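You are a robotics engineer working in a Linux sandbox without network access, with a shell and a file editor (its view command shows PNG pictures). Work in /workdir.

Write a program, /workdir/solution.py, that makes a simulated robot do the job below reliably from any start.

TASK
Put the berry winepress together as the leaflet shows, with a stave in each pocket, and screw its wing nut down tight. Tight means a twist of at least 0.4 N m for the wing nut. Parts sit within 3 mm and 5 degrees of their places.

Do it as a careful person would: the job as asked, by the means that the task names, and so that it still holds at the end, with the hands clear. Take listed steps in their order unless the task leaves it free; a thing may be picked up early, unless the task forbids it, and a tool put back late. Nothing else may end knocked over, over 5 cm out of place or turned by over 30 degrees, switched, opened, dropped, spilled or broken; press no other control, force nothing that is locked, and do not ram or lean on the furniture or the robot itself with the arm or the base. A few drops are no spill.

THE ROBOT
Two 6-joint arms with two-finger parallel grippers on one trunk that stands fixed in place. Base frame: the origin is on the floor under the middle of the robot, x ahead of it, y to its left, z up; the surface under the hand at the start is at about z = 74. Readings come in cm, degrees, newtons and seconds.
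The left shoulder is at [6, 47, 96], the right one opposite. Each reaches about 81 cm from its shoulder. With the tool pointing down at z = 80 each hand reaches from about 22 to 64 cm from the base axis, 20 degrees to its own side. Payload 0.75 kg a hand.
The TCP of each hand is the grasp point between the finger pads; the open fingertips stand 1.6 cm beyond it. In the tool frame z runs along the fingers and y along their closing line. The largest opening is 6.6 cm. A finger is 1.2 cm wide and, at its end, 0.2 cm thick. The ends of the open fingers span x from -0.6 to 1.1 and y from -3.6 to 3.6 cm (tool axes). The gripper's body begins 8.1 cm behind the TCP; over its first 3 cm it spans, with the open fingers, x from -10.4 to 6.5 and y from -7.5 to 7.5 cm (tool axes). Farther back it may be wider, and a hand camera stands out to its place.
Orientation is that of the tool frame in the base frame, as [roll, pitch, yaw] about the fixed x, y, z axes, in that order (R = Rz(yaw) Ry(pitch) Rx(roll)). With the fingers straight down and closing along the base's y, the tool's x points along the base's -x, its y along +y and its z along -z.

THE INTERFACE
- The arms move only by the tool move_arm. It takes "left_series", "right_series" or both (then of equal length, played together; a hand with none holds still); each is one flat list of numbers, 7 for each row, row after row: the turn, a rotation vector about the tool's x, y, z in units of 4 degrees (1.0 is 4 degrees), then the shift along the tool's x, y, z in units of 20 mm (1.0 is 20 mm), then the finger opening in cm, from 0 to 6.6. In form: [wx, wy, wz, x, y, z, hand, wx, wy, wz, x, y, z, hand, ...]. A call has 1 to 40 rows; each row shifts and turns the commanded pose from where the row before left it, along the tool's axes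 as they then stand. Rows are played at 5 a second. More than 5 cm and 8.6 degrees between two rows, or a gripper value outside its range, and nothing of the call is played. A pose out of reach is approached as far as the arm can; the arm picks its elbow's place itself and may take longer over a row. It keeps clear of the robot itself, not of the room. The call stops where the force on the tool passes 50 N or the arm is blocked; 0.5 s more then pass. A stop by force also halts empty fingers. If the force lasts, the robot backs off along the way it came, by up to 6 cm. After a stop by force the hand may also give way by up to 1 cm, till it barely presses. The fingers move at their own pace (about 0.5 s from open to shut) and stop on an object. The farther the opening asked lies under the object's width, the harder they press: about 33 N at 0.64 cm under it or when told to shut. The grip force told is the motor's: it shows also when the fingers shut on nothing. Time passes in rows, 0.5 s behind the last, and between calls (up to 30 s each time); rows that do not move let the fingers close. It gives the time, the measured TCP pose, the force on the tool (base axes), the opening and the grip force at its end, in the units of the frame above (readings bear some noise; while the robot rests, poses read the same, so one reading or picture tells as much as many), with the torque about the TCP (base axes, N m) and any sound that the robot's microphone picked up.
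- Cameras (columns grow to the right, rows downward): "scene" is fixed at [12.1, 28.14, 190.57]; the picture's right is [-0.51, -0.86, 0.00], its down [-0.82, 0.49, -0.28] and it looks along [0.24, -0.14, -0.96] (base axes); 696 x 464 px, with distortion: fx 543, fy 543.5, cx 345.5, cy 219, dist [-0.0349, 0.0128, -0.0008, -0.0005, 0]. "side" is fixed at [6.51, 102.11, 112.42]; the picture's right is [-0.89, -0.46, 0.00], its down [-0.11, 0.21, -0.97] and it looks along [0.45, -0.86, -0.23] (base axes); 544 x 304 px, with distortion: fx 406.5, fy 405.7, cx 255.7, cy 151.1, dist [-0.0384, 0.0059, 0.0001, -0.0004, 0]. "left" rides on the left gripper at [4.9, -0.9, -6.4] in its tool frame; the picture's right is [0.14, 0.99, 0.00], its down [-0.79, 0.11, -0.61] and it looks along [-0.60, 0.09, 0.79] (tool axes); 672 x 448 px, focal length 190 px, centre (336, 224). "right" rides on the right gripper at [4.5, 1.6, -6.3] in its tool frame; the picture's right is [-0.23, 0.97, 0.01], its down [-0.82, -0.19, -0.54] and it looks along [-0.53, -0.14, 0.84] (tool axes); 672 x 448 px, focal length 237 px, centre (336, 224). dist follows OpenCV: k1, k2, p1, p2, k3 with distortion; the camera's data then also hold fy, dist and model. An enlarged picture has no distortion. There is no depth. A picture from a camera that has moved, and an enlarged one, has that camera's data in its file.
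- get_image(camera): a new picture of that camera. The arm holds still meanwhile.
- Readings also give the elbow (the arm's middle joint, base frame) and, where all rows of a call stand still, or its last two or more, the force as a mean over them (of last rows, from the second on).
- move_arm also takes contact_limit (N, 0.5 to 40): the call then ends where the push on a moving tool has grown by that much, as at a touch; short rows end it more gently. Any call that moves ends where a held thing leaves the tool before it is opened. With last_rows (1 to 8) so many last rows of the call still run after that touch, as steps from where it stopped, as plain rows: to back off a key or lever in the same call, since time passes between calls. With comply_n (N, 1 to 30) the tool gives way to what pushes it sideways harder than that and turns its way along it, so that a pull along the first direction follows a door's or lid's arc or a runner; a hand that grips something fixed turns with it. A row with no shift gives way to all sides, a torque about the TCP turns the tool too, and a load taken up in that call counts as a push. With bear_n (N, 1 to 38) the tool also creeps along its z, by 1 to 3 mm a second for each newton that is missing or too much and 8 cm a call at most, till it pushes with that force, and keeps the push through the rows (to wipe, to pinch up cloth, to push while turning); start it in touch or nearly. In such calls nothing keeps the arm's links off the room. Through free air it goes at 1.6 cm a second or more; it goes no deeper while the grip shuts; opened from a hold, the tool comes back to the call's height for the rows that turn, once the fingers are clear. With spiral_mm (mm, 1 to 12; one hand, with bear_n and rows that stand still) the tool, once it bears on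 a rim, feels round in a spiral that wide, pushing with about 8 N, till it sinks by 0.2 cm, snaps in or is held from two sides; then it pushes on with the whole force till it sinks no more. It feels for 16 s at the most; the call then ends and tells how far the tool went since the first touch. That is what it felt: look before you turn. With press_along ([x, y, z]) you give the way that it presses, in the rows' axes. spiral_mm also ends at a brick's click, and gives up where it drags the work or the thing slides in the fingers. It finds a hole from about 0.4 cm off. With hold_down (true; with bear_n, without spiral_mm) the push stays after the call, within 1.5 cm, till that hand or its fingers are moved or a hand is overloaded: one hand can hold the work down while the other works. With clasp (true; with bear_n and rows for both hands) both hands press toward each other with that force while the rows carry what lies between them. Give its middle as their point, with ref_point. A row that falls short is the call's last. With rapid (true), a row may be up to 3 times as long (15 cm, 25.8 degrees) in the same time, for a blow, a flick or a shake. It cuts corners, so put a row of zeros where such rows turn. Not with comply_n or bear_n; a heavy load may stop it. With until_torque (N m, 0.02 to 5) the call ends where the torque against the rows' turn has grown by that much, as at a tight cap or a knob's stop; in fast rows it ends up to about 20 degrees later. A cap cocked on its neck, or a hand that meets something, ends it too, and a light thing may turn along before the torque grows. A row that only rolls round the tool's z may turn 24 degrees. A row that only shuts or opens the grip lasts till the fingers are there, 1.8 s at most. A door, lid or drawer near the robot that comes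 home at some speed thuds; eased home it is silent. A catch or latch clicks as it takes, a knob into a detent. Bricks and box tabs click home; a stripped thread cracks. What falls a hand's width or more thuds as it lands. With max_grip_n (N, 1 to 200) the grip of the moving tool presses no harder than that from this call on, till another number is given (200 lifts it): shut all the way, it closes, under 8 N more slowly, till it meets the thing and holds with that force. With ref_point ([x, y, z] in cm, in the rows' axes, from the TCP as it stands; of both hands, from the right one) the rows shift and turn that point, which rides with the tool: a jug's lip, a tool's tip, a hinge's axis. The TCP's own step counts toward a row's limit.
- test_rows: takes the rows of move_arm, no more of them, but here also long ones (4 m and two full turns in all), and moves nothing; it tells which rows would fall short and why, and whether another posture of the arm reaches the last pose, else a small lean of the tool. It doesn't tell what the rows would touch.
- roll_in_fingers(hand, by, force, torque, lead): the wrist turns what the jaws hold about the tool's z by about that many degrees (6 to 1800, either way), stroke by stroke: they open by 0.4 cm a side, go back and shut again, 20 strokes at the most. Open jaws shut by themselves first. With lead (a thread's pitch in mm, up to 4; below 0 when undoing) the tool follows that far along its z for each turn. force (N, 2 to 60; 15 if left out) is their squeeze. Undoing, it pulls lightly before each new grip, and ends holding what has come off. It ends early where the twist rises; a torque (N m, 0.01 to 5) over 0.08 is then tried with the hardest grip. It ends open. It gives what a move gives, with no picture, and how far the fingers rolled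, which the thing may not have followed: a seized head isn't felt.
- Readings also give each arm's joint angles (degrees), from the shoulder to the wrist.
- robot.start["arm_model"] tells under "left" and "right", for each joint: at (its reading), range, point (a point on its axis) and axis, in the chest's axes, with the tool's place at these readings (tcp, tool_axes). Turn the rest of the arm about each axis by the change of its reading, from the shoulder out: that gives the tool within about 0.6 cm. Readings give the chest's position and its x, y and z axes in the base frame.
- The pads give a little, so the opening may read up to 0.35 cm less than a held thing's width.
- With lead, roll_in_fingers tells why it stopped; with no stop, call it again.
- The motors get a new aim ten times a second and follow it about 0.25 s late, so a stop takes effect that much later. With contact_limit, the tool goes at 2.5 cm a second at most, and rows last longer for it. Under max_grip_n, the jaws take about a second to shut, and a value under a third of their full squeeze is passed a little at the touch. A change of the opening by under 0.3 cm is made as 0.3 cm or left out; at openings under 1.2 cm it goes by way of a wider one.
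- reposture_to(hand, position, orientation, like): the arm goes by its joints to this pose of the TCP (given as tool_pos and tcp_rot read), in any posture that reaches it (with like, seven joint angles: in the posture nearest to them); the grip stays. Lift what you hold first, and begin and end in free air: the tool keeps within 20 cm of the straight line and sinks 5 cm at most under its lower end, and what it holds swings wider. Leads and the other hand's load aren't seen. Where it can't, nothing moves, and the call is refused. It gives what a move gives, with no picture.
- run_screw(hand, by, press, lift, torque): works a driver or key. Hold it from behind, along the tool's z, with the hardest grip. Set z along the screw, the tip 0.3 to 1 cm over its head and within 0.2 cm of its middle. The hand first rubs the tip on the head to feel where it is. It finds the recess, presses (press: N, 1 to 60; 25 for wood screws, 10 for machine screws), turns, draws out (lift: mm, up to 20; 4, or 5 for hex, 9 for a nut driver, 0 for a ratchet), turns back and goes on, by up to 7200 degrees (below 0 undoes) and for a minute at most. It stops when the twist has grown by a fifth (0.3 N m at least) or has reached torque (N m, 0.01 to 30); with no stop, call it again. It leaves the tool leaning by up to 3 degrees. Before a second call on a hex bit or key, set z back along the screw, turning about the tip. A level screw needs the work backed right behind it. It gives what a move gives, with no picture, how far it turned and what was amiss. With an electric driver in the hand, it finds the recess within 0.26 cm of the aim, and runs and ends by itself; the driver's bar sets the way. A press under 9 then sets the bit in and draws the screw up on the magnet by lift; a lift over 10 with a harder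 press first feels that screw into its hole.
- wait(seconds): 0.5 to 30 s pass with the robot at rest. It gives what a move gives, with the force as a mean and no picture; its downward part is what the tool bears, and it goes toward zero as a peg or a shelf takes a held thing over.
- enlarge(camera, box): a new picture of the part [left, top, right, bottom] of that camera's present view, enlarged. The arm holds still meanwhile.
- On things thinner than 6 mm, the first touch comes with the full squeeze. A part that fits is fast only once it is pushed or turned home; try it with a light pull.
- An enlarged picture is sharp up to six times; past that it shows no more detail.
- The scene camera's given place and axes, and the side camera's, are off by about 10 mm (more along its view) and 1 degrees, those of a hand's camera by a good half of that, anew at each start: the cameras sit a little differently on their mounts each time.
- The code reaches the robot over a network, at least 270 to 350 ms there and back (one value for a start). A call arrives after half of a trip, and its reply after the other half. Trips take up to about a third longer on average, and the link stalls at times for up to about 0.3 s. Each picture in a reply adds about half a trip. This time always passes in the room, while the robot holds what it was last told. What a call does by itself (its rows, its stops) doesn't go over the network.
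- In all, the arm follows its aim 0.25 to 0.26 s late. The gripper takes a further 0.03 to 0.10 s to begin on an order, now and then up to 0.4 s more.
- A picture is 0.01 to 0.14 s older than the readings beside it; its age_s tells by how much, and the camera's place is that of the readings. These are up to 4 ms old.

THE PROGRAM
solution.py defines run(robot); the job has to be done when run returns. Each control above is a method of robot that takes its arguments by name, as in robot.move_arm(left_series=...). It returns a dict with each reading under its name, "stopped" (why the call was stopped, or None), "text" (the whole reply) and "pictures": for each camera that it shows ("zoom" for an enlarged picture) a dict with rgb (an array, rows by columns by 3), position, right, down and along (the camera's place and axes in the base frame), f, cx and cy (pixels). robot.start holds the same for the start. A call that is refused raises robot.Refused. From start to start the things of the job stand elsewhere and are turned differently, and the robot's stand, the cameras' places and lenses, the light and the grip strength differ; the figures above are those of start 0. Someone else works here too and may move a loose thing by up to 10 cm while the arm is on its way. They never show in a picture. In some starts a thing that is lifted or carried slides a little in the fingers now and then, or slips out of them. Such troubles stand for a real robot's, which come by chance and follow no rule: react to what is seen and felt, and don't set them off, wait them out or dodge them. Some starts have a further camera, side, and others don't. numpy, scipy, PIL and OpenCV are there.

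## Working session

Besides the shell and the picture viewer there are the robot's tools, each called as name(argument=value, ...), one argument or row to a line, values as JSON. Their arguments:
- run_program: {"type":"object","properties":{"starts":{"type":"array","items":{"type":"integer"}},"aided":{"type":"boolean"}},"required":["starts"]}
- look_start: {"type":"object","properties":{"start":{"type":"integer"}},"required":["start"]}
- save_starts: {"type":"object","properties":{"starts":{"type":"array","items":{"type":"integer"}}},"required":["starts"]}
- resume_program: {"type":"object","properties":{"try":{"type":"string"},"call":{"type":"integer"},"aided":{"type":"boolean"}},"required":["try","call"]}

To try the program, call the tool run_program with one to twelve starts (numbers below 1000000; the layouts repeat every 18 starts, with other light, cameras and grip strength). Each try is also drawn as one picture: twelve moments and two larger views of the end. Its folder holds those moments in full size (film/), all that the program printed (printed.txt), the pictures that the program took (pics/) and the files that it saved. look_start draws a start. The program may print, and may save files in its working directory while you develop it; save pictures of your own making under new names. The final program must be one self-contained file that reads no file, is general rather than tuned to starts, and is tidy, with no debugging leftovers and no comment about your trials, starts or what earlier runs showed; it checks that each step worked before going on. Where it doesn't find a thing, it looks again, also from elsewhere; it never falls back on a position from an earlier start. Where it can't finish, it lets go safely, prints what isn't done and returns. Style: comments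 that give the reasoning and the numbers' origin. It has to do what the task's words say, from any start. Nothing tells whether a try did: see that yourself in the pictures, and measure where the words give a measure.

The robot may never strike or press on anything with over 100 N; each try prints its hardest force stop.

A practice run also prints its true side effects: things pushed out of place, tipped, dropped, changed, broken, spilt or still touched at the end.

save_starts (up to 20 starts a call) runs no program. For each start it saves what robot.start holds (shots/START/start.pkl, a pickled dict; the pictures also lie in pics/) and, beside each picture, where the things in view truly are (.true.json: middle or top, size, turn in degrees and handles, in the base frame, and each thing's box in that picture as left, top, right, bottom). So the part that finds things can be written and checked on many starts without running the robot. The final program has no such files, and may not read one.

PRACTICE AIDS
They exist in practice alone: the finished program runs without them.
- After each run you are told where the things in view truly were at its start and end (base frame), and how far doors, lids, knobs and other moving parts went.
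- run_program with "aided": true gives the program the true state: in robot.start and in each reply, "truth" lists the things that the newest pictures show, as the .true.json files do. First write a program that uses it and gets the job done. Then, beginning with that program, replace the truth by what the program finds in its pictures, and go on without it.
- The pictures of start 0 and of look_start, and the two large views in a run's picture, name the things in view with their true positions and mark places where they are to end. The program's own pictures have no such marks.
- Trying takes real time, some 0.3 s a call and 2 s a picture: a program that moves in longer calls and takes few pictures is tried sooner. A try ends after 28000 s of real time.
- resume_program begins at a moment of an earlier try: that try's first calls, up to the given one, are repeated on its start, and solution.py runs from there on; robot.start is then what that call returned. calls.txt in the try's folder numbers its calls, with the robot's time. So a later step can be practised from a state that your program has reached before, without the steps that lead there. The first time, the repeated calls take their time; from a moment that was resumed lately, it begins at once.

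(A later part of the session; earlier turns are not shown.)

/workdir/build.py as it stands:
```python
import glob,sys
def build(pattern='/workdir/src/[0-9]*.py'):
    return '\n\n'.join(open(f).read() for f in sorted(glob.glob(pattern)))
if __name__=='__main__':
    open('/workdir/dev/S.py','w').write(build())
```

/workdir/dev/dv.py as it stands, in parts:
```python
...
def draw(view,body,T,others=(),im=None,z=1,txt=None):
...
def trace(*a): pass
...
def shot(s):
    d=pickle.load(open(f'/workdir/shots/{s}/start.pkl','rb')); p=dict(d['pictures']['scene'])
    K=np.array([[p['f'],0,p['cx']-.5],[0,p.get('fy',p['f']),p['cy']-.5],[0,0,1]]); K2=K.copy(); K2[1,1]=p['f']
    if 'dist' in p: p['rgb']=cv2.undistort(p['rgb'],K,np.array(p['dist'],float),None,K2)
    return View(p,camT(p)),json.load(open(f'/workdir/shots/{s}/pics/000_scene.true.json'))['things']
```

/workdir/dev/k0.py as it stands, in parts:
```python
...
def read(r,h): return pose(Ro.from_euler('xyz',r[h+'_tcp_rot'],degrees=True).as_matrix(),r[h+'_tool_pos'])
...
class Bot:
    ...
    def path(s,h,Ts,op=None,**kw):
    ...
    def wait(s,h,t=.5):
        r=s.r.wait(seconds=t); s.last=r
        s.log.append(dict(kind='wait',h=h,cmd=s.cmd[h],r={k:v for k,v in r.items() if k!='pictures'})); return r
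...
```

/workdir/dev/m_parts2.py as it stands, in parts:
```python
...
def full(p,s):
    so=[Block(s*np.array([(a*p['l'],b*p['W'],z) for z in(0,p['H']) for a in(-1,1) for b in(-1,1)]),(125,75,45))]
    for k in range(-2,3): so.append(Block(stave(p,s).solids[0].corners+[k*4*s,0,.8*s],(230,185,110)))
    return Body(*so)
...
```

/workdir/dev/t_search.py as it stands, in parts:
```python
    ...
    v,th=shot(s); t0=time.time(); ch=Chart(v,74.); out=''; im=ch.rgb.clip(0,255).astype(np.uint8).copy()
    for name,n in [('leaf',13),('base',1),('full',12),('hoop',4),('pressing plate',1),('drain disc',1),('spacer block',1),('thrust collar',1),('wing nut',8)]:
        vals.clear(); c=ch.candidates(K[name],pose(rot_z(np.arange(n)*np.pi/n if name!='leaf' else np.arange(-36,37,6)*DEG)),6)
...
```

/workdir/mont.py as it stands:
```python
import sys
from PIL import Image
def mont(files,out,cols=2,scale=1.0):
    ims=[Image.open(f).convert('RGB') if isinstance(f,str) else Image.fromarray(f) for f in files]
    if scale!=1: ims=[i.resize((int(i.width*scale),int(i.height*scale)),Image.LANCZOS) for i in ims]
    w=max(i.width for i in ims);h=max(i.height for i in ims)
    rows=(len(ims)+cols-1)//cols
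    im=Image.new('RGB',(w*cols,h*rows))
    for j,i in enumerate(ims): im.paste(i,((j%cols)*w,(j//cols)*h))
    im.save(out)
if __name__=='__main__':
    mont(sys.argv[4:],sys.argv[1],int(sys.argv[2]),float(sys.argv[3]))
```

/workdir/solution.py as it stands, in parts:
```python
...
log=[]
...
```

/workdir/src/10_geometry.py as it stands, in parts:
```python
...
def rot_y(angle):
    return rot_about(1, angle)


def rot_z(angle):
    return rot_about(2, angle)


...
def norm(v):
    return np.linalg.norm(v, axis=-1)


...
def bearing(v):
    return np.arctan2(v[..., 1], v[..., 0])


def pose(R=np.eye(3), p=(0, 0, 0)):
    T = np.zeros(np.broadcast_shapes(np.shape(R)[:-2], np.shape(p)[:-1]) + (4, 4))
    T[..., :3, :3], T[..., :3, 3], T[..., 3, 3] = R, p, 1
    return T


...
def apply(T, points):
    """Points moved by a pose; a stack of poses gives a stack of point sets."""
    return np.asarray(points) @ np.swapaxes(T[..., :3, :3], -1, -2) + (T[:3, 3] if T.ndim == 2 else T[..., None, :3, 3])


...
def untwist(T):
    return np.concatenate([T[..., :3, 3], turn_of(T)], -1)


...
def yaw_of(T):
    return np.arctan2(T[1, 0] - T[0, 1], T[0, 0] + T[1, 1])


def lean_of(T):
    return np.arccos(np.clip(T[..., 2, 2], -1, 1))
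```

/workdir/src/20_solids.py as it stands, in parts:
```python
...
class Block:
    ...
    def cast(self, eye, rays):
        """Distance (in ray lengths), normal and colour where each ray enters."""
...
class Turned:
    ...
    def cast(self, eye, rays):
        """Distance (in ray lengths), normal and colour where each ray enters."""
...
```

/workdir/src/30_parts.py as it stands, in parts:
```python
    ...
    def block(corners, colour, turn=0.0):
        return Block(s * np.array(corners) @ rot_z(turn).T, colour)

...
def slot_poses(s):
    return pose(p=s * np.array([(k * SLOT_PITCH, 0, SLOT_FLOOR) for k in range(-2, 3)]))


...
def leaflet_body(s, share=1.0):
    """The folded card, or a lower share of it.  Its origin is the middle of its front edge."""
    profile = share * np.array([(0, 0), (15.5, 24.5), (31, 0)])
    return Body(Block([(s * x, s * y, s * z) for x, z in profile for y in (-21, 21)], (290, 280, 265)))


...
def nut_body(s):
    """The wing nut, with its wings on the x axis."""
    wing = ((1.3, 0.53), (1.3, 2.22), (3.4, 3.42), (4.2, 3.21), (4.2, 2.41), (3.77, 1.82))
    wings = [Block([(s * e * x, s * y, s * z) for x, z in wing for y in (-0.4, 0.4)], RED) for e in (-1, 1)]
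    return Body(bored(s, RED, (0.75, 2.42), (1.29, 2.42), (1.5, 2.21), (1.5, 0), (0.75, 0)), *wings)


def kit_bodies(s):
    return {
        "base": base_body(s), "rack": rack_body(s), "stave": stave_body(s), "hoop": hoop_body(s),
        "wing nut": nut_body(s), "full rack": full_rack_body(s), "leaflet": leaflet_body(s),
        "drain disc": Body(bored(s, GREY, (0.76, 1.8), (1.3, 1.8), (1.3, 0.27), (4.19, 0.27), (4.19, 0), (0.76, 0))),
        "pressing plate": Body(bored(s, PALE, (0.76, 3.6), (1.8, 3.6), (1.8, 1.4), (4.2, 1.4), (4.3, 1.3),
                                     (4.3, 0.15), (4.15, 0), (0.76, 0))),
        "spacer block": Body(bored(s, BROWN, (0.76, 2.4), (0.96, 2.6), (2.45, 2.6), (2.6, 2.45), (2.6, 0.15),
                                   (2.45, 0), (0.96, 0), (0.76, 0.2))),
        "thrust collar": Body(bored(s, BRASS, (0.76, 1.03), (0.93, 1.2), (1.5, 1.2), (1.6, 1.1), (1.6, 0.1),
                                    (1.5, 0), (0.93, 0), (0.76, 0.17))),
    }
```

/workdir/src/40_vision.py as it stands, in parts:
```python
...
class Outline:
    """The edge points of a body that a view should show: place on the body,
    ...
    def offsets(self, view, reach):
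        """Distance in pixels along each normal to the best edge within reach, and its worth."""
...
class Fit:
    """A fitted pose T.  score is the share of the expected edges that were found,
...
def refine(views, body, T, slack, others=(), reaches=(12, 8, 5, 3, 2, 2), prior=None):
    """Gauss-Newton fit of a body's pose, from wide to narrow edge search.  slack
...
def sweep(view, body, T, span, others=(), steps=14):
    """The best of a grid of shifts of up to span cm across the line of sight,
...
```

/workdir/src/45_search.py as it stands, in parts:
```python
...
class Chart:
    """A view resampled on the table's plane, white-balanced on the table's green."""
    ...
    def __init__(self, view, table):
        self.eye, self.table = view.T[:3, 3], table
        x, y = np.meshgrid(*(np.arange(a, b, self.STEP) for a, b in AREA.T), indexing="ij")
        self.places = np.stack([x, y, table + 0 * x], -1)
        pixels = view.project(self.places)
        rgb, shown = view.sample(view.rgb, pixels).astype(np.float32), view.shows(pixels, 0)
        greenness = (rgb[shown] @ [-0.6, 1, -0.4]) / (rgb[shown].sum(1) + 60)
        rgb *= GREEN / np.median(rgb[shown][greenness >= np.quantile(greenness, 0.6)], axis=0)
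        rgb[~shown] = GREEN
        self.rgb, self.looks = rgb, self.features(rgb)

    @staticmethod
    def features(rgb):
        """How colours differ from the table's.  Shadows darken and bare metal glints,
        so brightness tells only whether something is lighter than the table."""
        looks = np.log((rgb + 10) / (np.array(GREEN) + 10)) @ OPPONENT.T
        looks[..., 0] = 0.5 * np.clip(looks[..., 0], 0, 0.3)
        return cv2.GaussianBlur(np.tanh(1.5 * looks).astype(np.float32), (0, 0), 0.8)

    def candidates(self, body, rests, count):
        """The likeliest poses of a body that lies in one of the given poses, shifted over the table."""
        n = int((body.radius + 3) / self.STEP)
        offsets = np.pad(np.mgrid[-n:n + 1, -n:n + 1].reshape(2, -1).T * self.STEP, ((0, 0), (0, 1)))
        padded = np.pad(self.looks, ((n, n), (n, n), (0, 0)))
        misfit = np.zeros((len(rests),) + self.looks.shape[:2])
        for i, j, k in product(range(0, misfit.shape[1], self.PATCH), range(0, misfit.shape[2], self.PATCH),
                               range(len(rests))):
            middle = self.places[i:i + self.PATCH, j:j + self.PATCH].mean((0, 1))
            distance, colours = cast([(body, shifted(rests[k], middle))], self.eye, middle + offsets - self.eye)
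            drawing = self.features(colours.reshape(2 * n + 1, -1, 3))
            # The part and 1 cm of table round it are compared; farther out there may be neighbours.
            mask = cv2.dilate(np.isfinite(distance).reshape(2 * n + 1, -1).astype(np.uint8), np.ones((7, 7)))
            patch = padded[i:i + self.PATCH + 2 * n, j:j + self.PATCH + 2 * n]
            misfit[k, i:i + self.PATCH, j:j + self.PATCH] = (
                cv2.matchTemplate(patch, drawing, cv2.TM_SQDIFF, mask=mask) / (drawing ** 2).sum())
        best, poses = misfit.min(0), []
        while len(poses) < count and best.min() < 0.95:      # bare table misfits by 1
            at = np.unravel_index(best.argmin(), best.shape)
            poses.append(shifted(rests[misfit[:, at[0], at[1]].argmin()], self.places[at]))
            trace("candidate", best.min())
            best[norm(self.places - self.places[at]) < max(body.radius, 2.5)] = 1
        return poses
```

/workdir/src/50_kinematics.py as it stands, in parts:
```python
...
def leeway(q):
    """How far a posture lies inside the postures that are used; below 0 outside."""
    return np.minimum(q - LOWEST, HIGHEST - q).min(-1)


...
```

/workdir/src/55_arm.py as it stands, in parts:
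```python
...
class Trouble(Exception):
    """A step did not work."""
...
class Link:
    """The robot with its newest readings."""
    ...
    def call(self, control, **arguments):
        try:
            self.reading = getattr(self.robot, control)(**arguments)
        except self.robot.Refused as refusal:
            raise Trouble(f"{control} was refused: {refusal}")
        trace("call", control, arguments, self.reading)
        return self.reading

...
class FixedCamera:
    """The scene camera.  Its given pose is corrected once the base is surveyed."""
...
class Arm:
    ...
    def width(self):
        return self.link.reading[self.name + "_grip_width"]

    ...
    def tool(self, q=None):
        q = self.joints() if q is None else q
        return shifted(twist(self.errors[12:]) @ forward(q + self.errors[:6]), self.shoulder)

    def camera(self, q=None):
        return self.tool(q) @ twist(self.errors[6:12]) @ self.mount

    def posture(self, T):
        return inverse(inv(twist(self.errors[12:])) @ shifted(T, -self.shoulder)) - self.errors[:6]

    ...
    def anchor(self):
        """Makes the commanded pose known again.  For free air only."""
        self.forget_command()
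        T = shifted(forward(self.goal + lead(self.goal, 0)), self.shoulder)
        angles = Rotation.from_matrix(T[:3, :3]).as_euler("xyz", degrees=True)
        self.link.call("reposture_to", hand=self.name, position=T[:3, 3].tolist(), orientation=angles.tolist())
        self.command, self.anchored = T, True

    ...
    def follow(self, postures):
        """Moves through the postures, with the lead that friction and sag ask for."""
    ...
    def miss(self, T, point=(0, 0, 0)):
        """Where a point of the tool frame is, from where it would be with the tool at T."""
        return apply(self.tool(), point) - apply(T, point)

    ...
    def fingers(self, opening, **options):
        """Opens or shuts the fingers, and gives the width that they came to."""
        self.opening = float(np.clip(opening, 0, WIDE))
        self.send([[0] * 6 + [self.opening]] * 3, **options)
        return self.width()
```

```bash
cd /workdir && cat > dev/t_leaf.py <<'E'
from dv import *
K=kit_bodies(1.); ims=[]; obs=[]
for s in list(range(22))+[36,37]:
    v,th=shot(s); ch=Chart(v,74.)
    c=ch.candidates(leaflet_body(1,.25),pose(rot_z(np.arange(-36,37,6)*DEG)),10)
    F=[refine([v],K['leaflet'],T,[3,3,1,.01,.01,.1],reaches=(16,12,8,8,5,5)) for T in c if T[0,3]>40]
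    def sc(f):
        o=Outline(v,K['leaflet'],f.T,())
        return (o.offsets(v,8)[1]>.3).sum()/560 if len(o) else 0
    F.sort(key=lambda f:-sc(f)); print(s,np.array([sc(f) for f in F[:3]]),F[0].T[:3,3],'%.0f'%(yaw_of(F[0].T)/DEG))
    ims.append(cv2.resize(draw(v,K['leaflet'],F[0].T),(696,464)))
mont(ims,'/tmp/a.png',6,.45)
E
cd dev; python t_leaf.py
```

```text
0 [1.   0.28 0.14] [67.7  38.92 75.46] -1
1 [0.54 0.46 0.34] [85.56 16.28 73.83] -8
2 [0.72 0.48 0.43] [74.98 14.14 74.05] -7
3 [0.75 0.51 0.34] [50.81 43.75 74.19] 13
4 [0.77 0.51 0.34] [63.72 34.59 74.  ] 12
5 [0.98 0.5  0.22] [61.38 30.34 76.45] -0
6 [0.64 0.33 0.3 ] [60.44 40.77 73.75] -4
7 [0.93 0.35 0.32] [72.65 29.25 76.55] 5
8 [0.8  0.55 0.43] [65.71 17.59 74.39] -19
9 [0.97 0.41 0.26] [65.9   5.57 73.24] -1
10 [0.78 0.72 0.38] [81.77 33.06 73.53] -2
11 [0.64 0.5  0.39] [82.84 33.04 73.82] 1
12 [0.74 0.35 0.24] [72.76 19.65 73.27] 0
13 [0.74 0.35 0.21] [71.34 42.57 73.56] 5
14 [1.01 0.47 0.32] [74.16  8.75 73.02] -19
15 [0.72 0.21 0.17] [57.5   9.92 74.04] -1
16 [0.77 0.61 0.51] [78.79 16.26 73.21] -13
17 [0.81 0.46 0.44] [72.76 15.9  73.87] -9
18 [0.68 0.21 0.17] [65.98 40.25 73.98] -0
19 [0.42 0.25 0.25] [85.31 18.08 74.1 ] -6
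20 [0.74 0.36 0.3 ] [70.49 18.08 74.11] -7
21 [0.72 0.42 0.31] [51.91 44.81 74.22] 13
36 [1.01 0.36 0.3 ] [69.39 39.74 72.68] -1
37 [0.76 0.5  0.27] [71.15 13.24 73.58] -13
```

View /tmp/a.png

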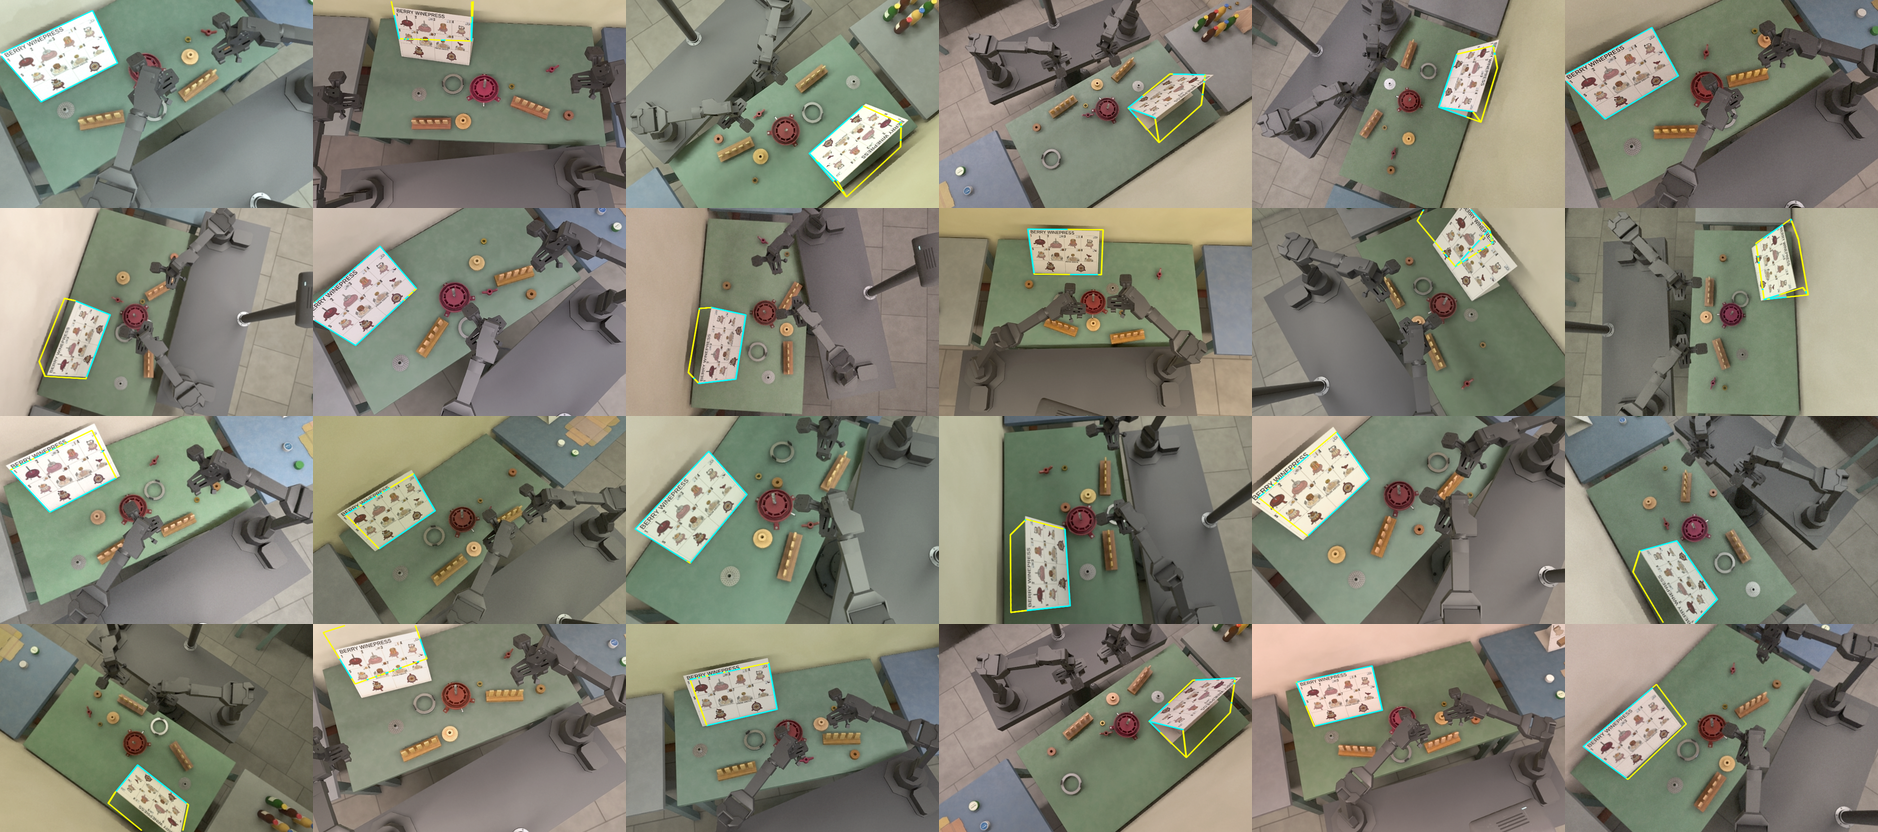

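```bash
cd /workdir && sed -i 's/(15.5, 24.5), (31, 0)/(15.5, 24.5), (21, 0)/' src/30_parts.py && sed -i 's/< max(body.radius, 2.5)\]/< np.clip(body.radius, 2.5, 10)]/; s/padded = np.pad(self.looks, ((n, n), (n, n), (0, 0)))/padded = np.pad(self.looks, ((n, n), (n, n), (0, 0)), mode="edge")/' src/45_search.py && sed -i 's/DEG)),10)/DEG)),25)/' dev/t_leaf.py && cd dev && python t_leaf.py | awk '{printf "%s | ", $0} NR%2==0{print ""}'
```

```text
0 [1.   0.68 0.63] [67.7  38.92 75.46] -1 | 1 [0.98 0.8  0.61] [71.61 18.52 73.73] -12 | 
2 [1.07 0.91 0.62] [74.7  14.34 73.61] -8 | 3 [1.16 1.04 0.85] [51.1  43.97 73.73] 10 | 
4 [1.15 0.86 0.8 ] [63.   37.9  73.95] 12 | 5 [0.98 0.87 0.54] [61.38 30.34 76.45] -0 | 
6 [1.01 0.82 0.55] [60.66 40.5  72.01] -4 | 7 [0.93 0.63 0.54] [72.65 29.25 76.55] 5 | 
8 [1.01 0.59 0.59] [65.72 17.59 74.79] -19 | 9 [0.97 0.68 0.6 ] [65.9   5.57 73.24] -1 | 
10 [1.15 0.83 0.56] [76.35 10.9  73.85] -7 | 11 [1.12 0.81 0.73] [79.21 32.67 73.65] 1 | 
12 [0.74 0.74 0.74] [72.73 29.26 73.33] -0 | 13 [0.75 0.74 0.71] [81.12 31.93 73.92] 36 | 
14 [1.01 0.57 0.57] [74.16  8.75 73.02] -19 | 15 [1.25 0.75 0.71] [57.61  9.95 74.79] -1 | 
16 [0.77 0.74 0.66] [78.79 16.26 73.22] -13 | 17 [0.95 0.68 0.55] [72.75 15.91 73.72] -9 | 
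18 [0.89 0.79 0.62] [66.11 40.14 71.89] -1 | 19 [0.99 0.63 0.6 ] [73.88 21.21 74.  ] -13 | 
20 [0.76 0.74 0.72] [79.44  5.89 73.89] 35 | 21 [1.17 0.95 0.85] [51.76 44.67 74.14] 13 | 
36 [1.01 0.96 0.63] [69.39 39.74 72.68] -1 | 37 [0.77 0.6  0.56] [71.35 13.19 73.41] -13 | 
```

```bash
cd /workdir && cat >> src/45_search.py <<'E'

    def bare(self):
        """Where the picture shows the table's own hue."""
        return norm(self.looks) < 0.17

    def leaflet(self):
        """The leaflet's pose: its front edge is where a long white strip lies behind bare table."""
        white = (self.rgb > 1.35 * np.array(GREEN)).all(-1)
        offsets = np.moveaxis(np.mgrid[-90:91, -90:91], 0, -1) * self.STEP
        yaws, scores = np.arange(-45, 46, 2) * DEG, []
        for yaw in yaws:
            x, y = np.moveaxis(offsets @ rot_z(yaw)[:2, :2], -1, 0)
            card = (np.abs(x - 1.5) < 1.5) & (np.abs(y) < 21)
            ends = (np.abs(x - 1.5) < 1.5) & (np.abs(y) < 25) & ~card
            front = (np.abs(x + 1.5) < 1.5) & (np.abs(y) < 21)
            shares = [cv2.filter2D(where.astype(np.float32), -1, zone / zone.sum())
                      for where, zone in ((white, card), (self.bare(), front), (~white, ends))]
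            scores.append(shares[0] * shares[1] * (0.8 + 0.2 * shares[2]))
        k, i, j = np.unravel_index(np.argmax(scores), np.shape(scores))
        trace("leaflet", np.max(scores))
        return pose(rot_z(yaws[k]), self.places[i, j]) if np.max(scores) > 0.35 else None
E
cat > dev/t_leaf.py <<'E'
import dv
from dv import *
K=kit_bodies(1.); ims=[]; obs=[]
dv.trace=lambda k,v: print('%.2f'%v,end=' ')
for s in list(range(22))+[36,37]:
    v,th=shot(s); ch=Chart(v,74.); T=ch.leaflet(); print(s,T[:2,3].round(),'%.0f'%(yaw_of(T)/DEG),end=' | ')
    ims.append(np.repeat(ch.bare()[...,None],3,2).astype(np.uint8)*255)
mont(ims,'/tmp/a.png',6,.4)
E
cd dev; python t_leaf.py
```

```text
0.86 0 [68. 39.] -1 | 0.76 1 [72. 18.] -15 | 0.76 2 [75. 16.] -7 | 0.64 3 [49. 60.] 7 | 0.74 4 [63. 35.] 13 | 0.77 5 [62. 31.] -1 | 0.75 6 [60. 41.] -3 | 0.83 7 [73. 30.] 5 | 0.77 8 [66. 18.] -19 | 0.61 9 [66.  8.] -3 | 0.82 10 [76. 12.] -7 | 0.79 11 [80. 32.] 3 | 0.77 12 [72. 19.] -1 | 0.83 13 [71. 45.] 5 | 0.83 14 [74.  9.] -19 | 0.68 15 [57. 10.] -1 | 0.81 16 [79. 18.] -13 | 0.78 17 [73. 16.] -9 | 0.73 18 [66. 40.] -1 | 0.84 19 [74. 20.] -13 | 0.83 20 [71. 19.] -7 | 0.65 21 [52. 47.] 11 | 0.83 36 [69. 40.] -1 | 0.74 37 [72. 15.] -13 | 
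```

View /tmp/a.png

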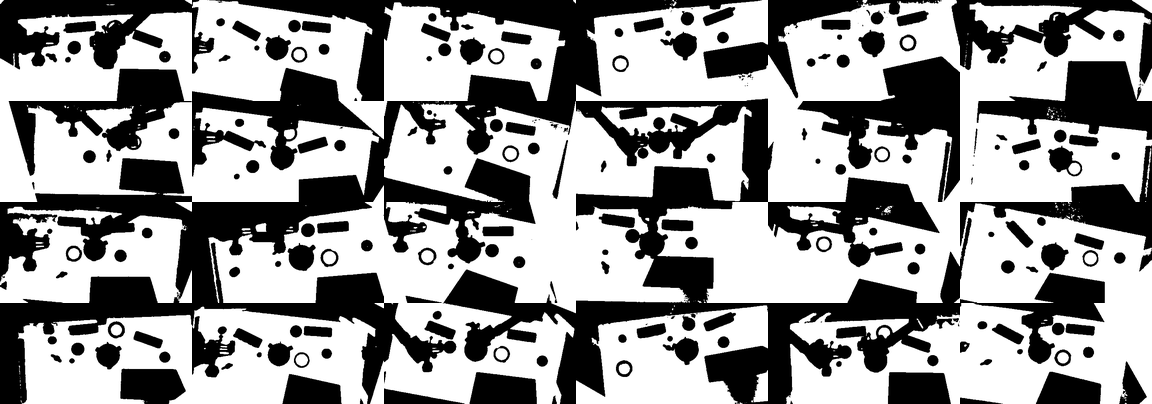

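```bash
cd /workdir && python - <<'E'
p='/workdir/src/45_search.py'; s=open(p).read()
i=s.index('        """How colours differ'); j=s.index('    def candidates')
s=s[:i]+'''        """Whether a colour is other than the table's (0 to 0.5), and how its hue differs.
        Shadows darken the table, so of brightness only a rise counts.  Shadows
        and grain stay under 0.1, and the dullest parts reach 0.2."""
        looks = np.log((rgb + 10) / (np.array(GREEN) + 10)) @ OPPONENT.T
        looks[..., 0] = 0.5 * np.clip(looks[..., 0], 0, 0.3)
        looks = np.tanh(1.5 * looks)
        looks[..., 0] = np.clip(4 * (norm(looks) - 0.1), 0, 0.5)
        return cv2.GaussianBlur(looks.astype(np.float32), (0, 0), 0.8)

'''+s[j:]
s=s.replace('''    def bare(self):
        """Where the picture shows the table's own hue."""
        return norm(self.looks) < 0.17

''','').replace("self.bare()","self.bare").replace('''self.features(rgb)

''','''self.features(rgb)
        self.bare = shown & (self.looks[..., 0] < 0.25)

''',1).replace("zone / zone.sum())","zone / zone.sum(), borderType=cv2.BORDER_CONSTANT)")
open(p,'w').write(s)
E
cd dev; sed -i 's/ch.bare()/ch.bare/' t_leaf.py; python t_leaf.py; echo; sed -i "s/('leaf',13),//" t_search.py; python t_search.py | cut -c1-150
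```

```text
0.86 0 [68. 39.] -1 | 0.76 1 [72. 18.] -15 | 0.76 2 [75. 16.] -7 | 0.62 3 [51. 47.] 11 | 0.73 4 [63. 35.] 13 | 0.77 5 [62. 31.] -1 | 0.75 6 [60. 41.] -3 | 0.83 7 [73. 30.] 5 | 0.76 8 [66. 18.] -19 | 0.61 9 [66.  8.] -3 | 0.82 10 [76. 12.] -7 | 0.79 11 [80. 32.] 3 | 0.77 12 [72. 19.] -1 | 0.82 13 [71. 45.] 5 | 0.83 14 [74.  9.] -19 | 0.68 15 [57. 10.] -1 | 0.81 16 [79. 18.] -13 | 0.78 17 [73. 16.] -9 | 0.73 18 [66. 40.] -1 | 0.83 19 [73. 19.] -13 | 0.82 20 [71. 19.] -7 | 0.66 21 [52. 47.] 11 | 0.83 36 [69. 40.] -1 | 0.74 37 [72. 15.] -13 | 
0  [57.  7.] 0.29/0.32 ful 0(0.10) ful 1(0.11) hoo 5(0.91) pla 0(0.06) dis 0(0.02) blo -- col 0(0.10) nut 0(0.19) 2.1s
1  [51. -8.] 0.08/0.33 ful 1(0.11) ful 0(0.04) hoo 0(0.21) pla 0(0.04) dis 0(0.04) blo 0(0.05) col 0(0.14) nut 0(0.09) 2.0s
2  [54. -6.] 0.09/0.38 ful 1(0.12) ful 0(0.12) hoo 0(0.07) pla 0(0.06) dis 0(0.02) blo 0(0.07) col 0(0.13) nut 0(0.41) 2.0s
3  [51.  8.] 0.06/0.42 ful 1(0.14) ful 0(0.11) hoo 0(0.12) pla 0(0.08) dis 0(0.05) blo 0(0.07) col 0(0.20) nut 0(0.22) 2.1s
4  [49.  5.] 0.08/0.45 ful 0(0.07) ful 1(0.07) hoo 0(0.17) pla 0(0.08) dis 1(0.26) blo 0(0.06) col 0(0.25) nut 0(0.40) 2.1s
5  [48.  1.] 0.19/0.42 ful 0(0.09) ful 1(0.17) hoo -- pla 0(0.20) dis 0(0.05) blo -- col 0(0.10) nut 0(0.10) 2.0s
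6  [43. 16.] 0.09/0.43 ful 1(0.24) ful 0(0.20) hoo -- pla 0(0.04) dis 0(0.09) blo 1(0.33) col 0(0.47) nut 0(0.27) 2.0s
7  [57. -3.] 0.08/0.39 ful 0(0.07) ful 1(0.15) hoo -- pla 0(0.04) dis 0(0.05) blo 0(0.03) col 0(0.13) nut 0(0.35) 2.0s
8  [46. -1.] 0.10/0.42 ful 0(0.11) ful 1(0.16) hoo 0(0.08) pla 0(0.08) dis 0(0.11) blo 0(0.10) col 0(0.18) nut 0(0.15) 2.0s
9  [ 45. -10.] 0.12/0.35 ful 1(0.19) ful 0(0.18) hoo -- pla 0(0.04) dis 0(0.14) blo 0(0.06) col 1(0.59) nut 0(0.17) 2.1s
10  [56. -3.] 0.10/0.46 ful 1(0.24) ful 0(0.15) hoo 0(0.21) pla -- dis 0(0.06) blo 0(0.05) col 0(0.16) nut 0(0.10) 2.1s
11  [59.  4.] 0.12/0.48 ful 1(0.16) ful 0(0.07) hoo -- pla 0(0.07) dis 0(0.07) blo 0(0.08) col 0(0.18) nut 0(0.20) 2.0s
12  [51. -0.] 0.18/0.43 ful 1(0.31) ful 0(0.10) hoo 0(0.26) pla 0(0.08) dis 0(0.06) blo 0(0.28) col 0(0.11) nut 0(0.08) 2.1s
13  [56. 10.] 0.17/0.41 ful 0(0.16) ful 1(0.23) hoo 0(0.26) pla 0(0.15) dis 0(0.06) blo 0(0.13) col 0(0.18) nut -- 2.2s
14  [52. -7.] 0.12/0.36 ful 0(0.07) ful 1(0.08) hoo 0(0.21) pla 0(0.14) dis 0(0.06) blo 0(0.26) col 0(0.14) nut 0(0.14) 2.4s
15  [ 48. -14.] 0.14/0.37 ful 0(0.17) ful 1(0.20) hoo -- pla 0(0.19) dis 0(0.18) blo 0(0.32) col 0(0.15) nut 0(0.20) 2.4s
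16  [54. -2.] 0.12/0.41 ful 0(0.12) ful 1(0.22) hoo 0(0.27) pla 0(0.03) dis 0(0.06) blo 0(0.09) col 0(0.29) nut -- 2.4s
17  [56. -1.] 0.12/0.48 ful 0(0.07) ful 1(0.08) hoo 0(0.09) pla 0(0.05) dis 0(0.09) blo 0(0.12) col 0(0.15) nut 0(0.14) 2.4s
18  [55.  9.] 0.11/0.38 ful 0(0.09) ful 1(0.14) hoo 0(0.27) pla 0(0.05) dis 0(0.04) blo 0(0.09) col 0(0.18) nut 0(0.23) 2.5s
19  [54. -6.] 0.13/0.48 ful 0(0.10) ful 1(0.10) hoo 0(0.18) pla 0(0.12) dis 0(0.09) blo 0(0.08) col 0(0.16) nut 0(0.10) 2.4s
20  [50. -2.] 0.24/0.40 ful 1(0.15) ful 0(0.13) hoo 0(0.14) pla 0(0.06) dis -- blo 0(0.09) col 0(0.35) nut 0(0.35) 2.3s
21  [53. 10.] 0.06/0.40 ful 1(0.15) ful 0(0.09) hoo 0(0.24) pla 0(0.12) dis 0(0.07) blo 0(0.10) col 0(0.22) nut 0(0.19) 2.3s
36  [57.  9.] 0.30/0.40 ful 0(0.10) ful 1(0.12) hoo 2(0.74) pla 0(0.19) dis 0(0.04) blo 0(0.23) col 0(0.16) nut -- 2.3s
37  [ 52. -11.] 0.12/0.33 ful 1(0.10) ful 0(0.05) hoo 0(0.18) pla 0(0.03) dis 0(0.03) blo 0(0.05) col 0(0.17) nut 0(0.12) 2.3s
```

```bash
cd /workdir && cat >> src/40_vision.py <<'E'


def about(F, slack):
    """The slack of a body that may move by slack in the frame F (given in the body's frame)."""
    R, p = F[:3, :3], F[:3, 3]
    return np.block([[R, np.cross(p, R.T).T], [np.zeros((3, 3)), R]]) * slack
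E
cat > src/60_world.py <<'E'
# --------------------------------------------------------------------------
# Obstacles.  The hands work from above, so a map of heights is enough.
# --------------------------------------------------------------------------

CELL = 0.1          # cm
MAP_CORNER, MAP_CELLS = np.array([0.0, -80.0]), np.array([1100, 1600])


def cells_of(points):
    return np.clip(((points[..., :2] - MAP_CORNER) / CELL).astype(int), 0, MAP_CELLS - 1)


class Thing:
    """A body at the pose where it was last seen."""

    def __init__(self, name, body, T):
        self.name, self.body, self.T = name, body, T
        self.fitted, self.mapped_at, self.patch = False, None, None

    def heights(self):
        """The window of the map that it covers, and its heights there."""
        if self.mapped_at is not self.T:
            cells = cells_of(apply(self.T, self.body.points))
            window = tuple(slice(a, b + 1) for a, b in zip(cells.min(0), cells.max(0)))
            places = (np.moveaxis(np.mgrid[window], 0, -1) + 0.5) * CELL + MAP_CORNER
            eye = self.T[:3, 3] + 3000 * UP
            rays = np.pad(places.reshape(-1, 2) - eye[:2], ((0, 0), (0, 1)), constant_values=-3000)
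            heights = eye[2] - 3000 * cast([(self.body, self.T)], eye, rays)[0]
            self.mapped_at, self.patch = self.T, (window, heights.reshape(places.shape[:2]))
        return self.patch


class Relief:
    """The heights of the table, the things on it and the robot's stand, widened by a margin."""

    def __init__(self, things, table, margin):
        self.z = np.full(MAP_CELLS, table, np.float32)
        self.z[:round(18.5 / CELL)] = 87        # the stand's front edge and top, measured in pictures
        for thing in things:
            window, heights = thing.heights()
            self.z[window] = np.maximum(self.z[window], heights)
        self.z = cv2.dilate(self.z, np.ones([2 * round(margin / CELL) + 1] * 2))

    def depth(self, T, points):
        """How far points that ride on the poses T must rise to be clear; below 0 if they are."""
        points = apply(T, points)
        cells = cells_of(points)
        return (self.z[cells[..., 0], cells[..., 1]] - points[..., 2]).max(-1)
E
cat > src/65_bench.py <<'E'
# --------------------------------------------------------------------------
# The bench: what stands where, and how the arms get about.
# --------------------------------------------------------------------------

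FOLDED = np.array([0, -55, 125, 0, 95, 0]) * DEG     # an arm drawn up over its shoulder, out of the pictures
LOOSE_PARTS = ("hoop", "pressing plate", "drain disc", "spacer block", "wing nut", "thrust collar")
ROUND_PARTS = ("drain disc", "pressing plate", "spacer block", "thrust collar")
FOUND = 0.45        # a thing shows 60 to 90 % of its edges; a wrong fit finds a third at most


def surroundings(body, T, margin):
    """The corners of a box round a body, for a camera to frame."""
    return apply(T, box(*zip(body.points.min(0) - margin, body.points.max(0) + margin)))


class Bench:
    def __init__(self, robot):
        self.link = Link(robot)
        self.scene = FixedCamera(self.link, "scene")
        self.arms = [Arm(self.link, name) for name in SHOULDERS]
        self.scale, self.kit, self.table = 1.0, kit_bodies(1.0), 74.0       # until they are measured
        self.things, self.base, self.chart = [], None, None

    def add(self, name, T):
        self.things.append(Thing(name, self.kit[name], T))
        return self.things[-1]

    def named(self, name):
        return [thing for thing in self.things if thing.name == name]

    def other(self, arm):
        return self.arms[arm is self.arms[0]]

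    def standing(self, without=None):
        """The things whose place is known and that no hand holds."""
        absent = [without] + [arm.load for arm in self.arms]
        return [thing for thing in self.things if thing.T is not None and thing not in absent]

    def relief(self, margin, without=None):
        return Relief(self.standing(without), self.table, margin)

    def scenery(self, view, without=None):
        """All that may hide a thing from a view, or lie behind it."""
        bodies = [(thing.body, thing.T) for thing in self.standing(without)]
        for arm in self.arms:
            own = norm(arm.camera()[:3, 3] - view.T[:3, 3]) < 3
            bodies += arm.hand.bodies(arm.tool(), arm.width())[int(own):]
            if arm.load not in (None, without):
                bodies.append((arm.load.body, arm.tool() @ arm.hold))
        return bodies

    def travel(self, arm, q, margin=1.6):
        """Goes to a posture by the joints, over the lowest arch that keeps the margin from everything."""
        points = arm.hand.points(arm.opening if arm.load is None else arm.width())[::2]
        if arm.load is not None:
            points = np.vstack([points, apply(arm.hold, arm.load.body.points)])
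        relief, ways = self.relief(margin), []
        for lift, tuck in ((0, 0), (5, 0), (10, 0), (15, 10), (20, 0), (30, 25), (35, 10), (50, 40), (70, 60)):
            ends = [np.clip(end + np.array([0, -lift, tuck, 0, 0, 0]) * DEG, LOWEST, HIGHEST) for end in (arm.goal, q)]
            corners = [arm.goal, *ends, q]
            # 2.5 degrees of the big joints move the hand by 3 cm a row.
            way = np.vstack([np.linspace(a, b, int(norm((b - a) / DEG / [2.5, 2.5, 4, 8, 8, 8])) + 2)[1:]
                             for a, b in zip(corners, corners[1:])])
            depths = np.maximum(relief.depth(arm.tool(way), points) + margin, 0)
            ways.append((depths.sum(), way))
            if not depths.any():
                break
        crowding, way = min(ways, key=lambda w: w[0])
        trace("travel", arm, crowding, len(ways), len(way))
        if not arm.anchored:
            arm.anchor()
        arm.trim = np.zeros(6)
        if not arm.follow(way):
            raise Trouble(f"the {arm.name} arm was stopped on its way")

    def fold(self):
        for arm in self.arms:
            if norm(arm.goal - FOLDED) > 0.1:
                self.travel(arm, FOLDED, 3)

    # ---- finding things ----------------------------------------------------

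    def examine(self, camera, body, T, turns, without=None):
        """Fits a body that lies on the table near T to a close-up."""
        view = camera.view(surroundings(body, T, 2.5))
        others = self.scenery(view, without)
        middle = pose(p=apply(T, body.centre))
        starts = [sweep(view, body, middle @ pose(rot_z(a)) @ inv(middle) @ T, 1.8, others, 9) for a in turns]
        T = max(starts, key=lambda start: start[0])[1]
        fit = refine([view], body, T, about(inv(T) @ middle, [1, 1, 0.3, 0.01, 0.01, 0.2]), others)
        trace("fit", "examine", [view], body, fit, others)
        return fit

    def search(self, camera, chart, name, thing=None):
        """The pose of a part on the table, or None."""
        body, best = self.kit[name], Fit(None)
        count = {"full rack": 12, "wing nut": 8, "hoop": 2}.get(name, 1)
        turns = np.arange(-90, 90, 10) if name == "hoop" else [0] if name in ROUND_PARTS else np.arange(-30, 31, 6)
        taken = Relief(self.standing(thing), self.table, 0)
        places = [T for T in chart.candidates(body, pose(rot_z(np.arange(count) * np.pi / count)), 14)
                  if taken.depth(T, [body.centre * [1, 1, 0]]) < 0.1]
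        for T in places[:5]:
            fit = self.examine(camera, body, T, np.multiply(turns, DEG), thing)
            if fit.score > best.score:
                best = fit
            if best.score > FOUND + 0.1:
                break
        if best.score < FOUND:
            return None
        return pose(rot_z(yaw_of(best.T)), [*best.T[:2, 3], self.table])

    def survey(self):
        self.fold()
        chart = Chart(self.scene.view(), self.table)
        self.add("leaflet", chart.leaflet())
        self.base = self.add("base", self.search(self.scene, chart, "base"))
        self.calibrate()
        self.chart = chart = Chart(self.scene.view(), self.table)
        self.named("leaflet")[0].T = chart.leaflet()
        for _ in range(2):
            rack = self.add("rack", self.search(self.scene, chart, "full rack"))
            for slot in slot_poses(self.scale):
                self.add("stave", rack.T @ slot)
        for name in LOOSE_PARTS:
            self.add(name, self.search(self.scene, chart, name))

    # ---- calibration -------------------------------------------------------

    def viewpoints(self, arm, count):
        """Postures, as unlike as can be, from which the hand's camera sees the base past the fingers."""
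        spread = np.random.default_rng(0).uniform(-1, 1, (6, 30000))
        target = apply(self.base.T, DECK * UP)
        heading = bearing(target - arm.shoulder)
        R = rot_z(heading + 70 * DEG * spread[0]) @ rot_y((152 + 28 * spread[1]) * DEG) @ rot_z(np.pi * spread[2])
        # Every part is lower than the spindle; 5 cm above it leaves room for what the readings may err.
        T = pose(R, target + (spread[3:].T * [13, 16, 4] + [-9, 0, 22]) @ rot_z(heading).T)
        sight = (inv(T @ arm.mount) @ np.r_[target, 1])[:, :3]
        x, y = sight[:, :2].T / np.maximum(sight[:, 2], 1e-3)
        T = T[(leeway(arm.posture(T)) > 10 * DEG) & (np.abs(x) < 0.6) & (np.abs(y + 0.42) < 0.27)][:500]
        points = arm.hand.points(WIDE)[::3]
        clear = (self.relief(7).depth(T, points) < -4) & (apply(T, points)[..., 2].min(1) > self.table + 19)
        postures = arm.posture(T[clear])
        unlike = norm((postures[:, None] - postures) / postures.std(0))
        chosen = [0]
        while len(chosen) < count:
            chosen.append(unlike[chosen].min(0).argmax())
        return sorted(postures[chosen], key=lambda q: q[5])

    def sight_base(self, arm):
        """The joint angles, and the base's pose in the frame of the hand's camera."""
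        body = self.base.body
        view = arm.view(surroundings(body, self.base.T, 2))
        others = self.scenery(view, self.base)
        T = sweep(view, body, self.base.T, 5.5, others, 17)[1]
        fit = refine([view], body, T, [1.5, 1.5, 1.5, 0.08, 0.08, 0.1], others, (20, 16, 12, 8, 8, 5, 5, 3, 2, 2))
        trace("fit", "calib", [view], body, fit, others)
        return (arm, view.q, inv(view.T) @ fit.T) if fit.score > FOUND else None

    def calibrate(self):
        """The readings err by several degrees.  Views of the bolted base from many
        postures give the errors of both arms, the base's pose and the kit's size."""
        sightings = []
        for arm in self.arms:
            for q in self.viewpoints(arm, 12):
                self.travel(arm, q, 4)
                sightings.append(self.sight_base(arm))
            self.fold()
        sightings = [sighting for sighting in sightings if sighting]
        if any(sum(sighting[0] is arm for sighting in sightings) < 7 for arm in self.arms):
            raise Trouble("the hands' cameras do not make out the base")
        # What the errors may be: the offsets grow toward the light wrist, the mount is off by 0.6 cm and degrees.
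        usual = np.tile(np.r_[0.01, 0.02, 0.02, 0.04, 0.04, 0.05, np.repeat([0.6, 0.01, 0.2, 0.005], 3)], 2)

        def misfit(x):
            self.arms[0].errors, self.arms[1].errors = x[5:].reshape(2, -1)
            deck = pose(rot_z(x[3]), x[:3] + DECK * UP)
            seen = [arm.camera(q) @ pose(T[:3, :3], x[4] * T[:3, 3]) @ pose(p=DECK * UP) for arm, q, T in sightings]
            gaps = untwist(inv(deck) @ seen) / np.repeat([0.02, 0.06 * DEG], 3)      # the scatter of a good view
            return np.r_[(gaps / (1 + (norm(gaps)[:, None] / 6) ** 2) ** 0.25).ravel(), x[5:] / usual]

        x = least_squares(misfit, np.r_[self.base.T[:3, 3], yaw_of(self.base.T), 1, np.zeros(36)], x_scale="jac").x
        left_over = np.median(np.abs(misfit(x)[:-36]))
        trace("calibrated", x, left_over, len(sightings))
        if left_over > 3:
            raise Trouble("the views of the base do not agree")
        self.scale, self.table, self.base.T = x[4], x[2], pose(rot_z(x[3]), x[:3])
        self.kit = kit_bodies(self.scale)
        for thing in self.things:
            thing.body = self.kit[thing.name]
        self.scene.T = self.anchored(self.scene.view(surroundings(self.base.body, self.base.T, 4)), 5).T

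    def anchored(self, view, span):
        """A view whose camera pose is corrected so that the base lies where it was surveyed."""
        body, T, others = self.base.body, self.base.T, self.scenery(view, self.base)
        slack = about(inv(T) @ view.T, np.repeat([span / 4, span / 250], 3))
        fit = refine([view], body, sweep(view, body, T, span, others)[1], slack, others, prior=T)
        trace("fit", "anchor", [view], body, fit, others)
        if fit.score > FOUND:
            view.T = T @ inv(fit.T) @ view.T
        return view
E
cat > dev/harness.py <<'E'
# development wrapper: runs src with a trace that logs and draws
import sys; sys.path.insert(0,'/workdir/dev')
import dv, time, traceback
from dv import *
class H: log=None; truth=None; n=0; fits=[]; bench=None; calls=0; miss=[]; t=0; keep=True
def say(*a):
    if H.log is None: H.log=open('trace.txt','w')
    if H.miss: m=H.miss; H.miss=[]; say('   settle',len(m),m[0],m[-1])
    print('[%d]'%H.calls,*a,file=H.log,flush=True)
def trace(kind,*a):
    if kind=='picture':
        H.calls+=1
        if a[1].get('truth'): H.truth=a[1]['truth']
    elif kind=='call':
        H.calls+=1; r=a[2]; H.t=r['time_s']
        extra=[l for l in r['text'].split('\n') if not l.startswith(('left_','right_','time_s','chest','left joints','right joints'))]
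        if r['stopped'] or extra: say('!!',a[0],r['stopped'],extra,[r[h+'_force'] for h in SHOULDERS])
    elif kind=='fit':
        tag,views,body,fit,others=a; H.n+=1; os.makedirs('fits',exist_ok=True)
        name=([k for k,b in H.bench.kit.items() if b is body]+['?'])[0]
        say('  fit',H.n,tag,name,'%.2f'%fit.score,fit.count,fit.T[:3,3],'yaw %.1f lean %.1f'%(yaw_of(fit.T)/DEG,lean_of(fit.T)/DEG),'sd',fit.spread[:3])
        ims=[cv2.resize(draw(v,body,fit.T,others,txt='%d %s %.2f'%(H.n,tag,fit.score)),(672,448)) for v in views]
        cv2.imwrite('fits/%03d.jpg'%H.n,np.hstack(ims)[...,::-1])
        if H.keep: pickle.dump(dict(tag=tag,name=name,s=H.bench.scale,T=fit.T,others=others,views=[(dict(rgb=v.rgb,f=v.f,cx=v.middle[0]+.5,cy=v.middle[1]+.5),v.T,v.q) for v in views]),open('fits/%03d.pkl'%H.n,'wb'))
    elif kind=='miss': H.miss.append(a[0])
    elif kind=='candidate': pass
    elif kind=='travel':
        if a[1]>0: say('  travel',a[0].name,'crowding %.1f'%a[1],a[2:])
    elif kind=='calibrated':
        x=a[0]; say('calibrated',x[:3],'yaw %.1f scale %.4f left %.2f n %d'%(x[3]/DEG,x[4],a[1],a[2]))
        for e in x[5:].reshape(2,-1): say('   ',e[:6]/DEG,e[6:9],e[9:12]/DEG,e[12:15],e[15:]/DEG)
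    elif kind=='state': save_state(a[0])
    else: say(kind,*a)
dv.trace=trace
def save_state(job):
    b=H.bench; robot=b.link.robot; b.link.robot=None; rd=b.link.reading; b.link.reading=None
    pt=[(t,t.patch,t.mapped_at) for t in b.things]
    for t in b.things: t.patch=t.mapped_at=None
    os.makedirs('states',exist_ok=True); pickle.dump((job,b,robot.start['pictures'],H.calls),open('states/%d.pkl'%H.calls,'wb'))
    for t,p,m in pt: t.patch,t.mapped_at=p,m
    b.link.robot=robot; b.link.reading=rd; say('state saved at t',H.t)
def load_state(robot,path):
    job,b,pics,H.calls=pickle.load(open(path,'rb')); robot.start['pictures']=pics
    b.link.robot=robot; b.link.reading=robot.wait(seconds=.5); H.calls+=1; H.bench=b
    return job
E
cat > solution.py <<'E'
import sys; sys.path.insert(0,'/workdir/dev')
from harness import *
def run(robot):
    b=H.bench=Bench(robot); b.survey(); b.link.call('wait',seconds=.5); save_state(None)
    for t in robot.start['truth']:
        d=[apply(x.T,x.body.centre)-t['centre'] for x in b.named(t['name']) if x.T is not None]
        say(t['name'],min(d,key=norm) if d else None)
E
```

```text
(no output)
```

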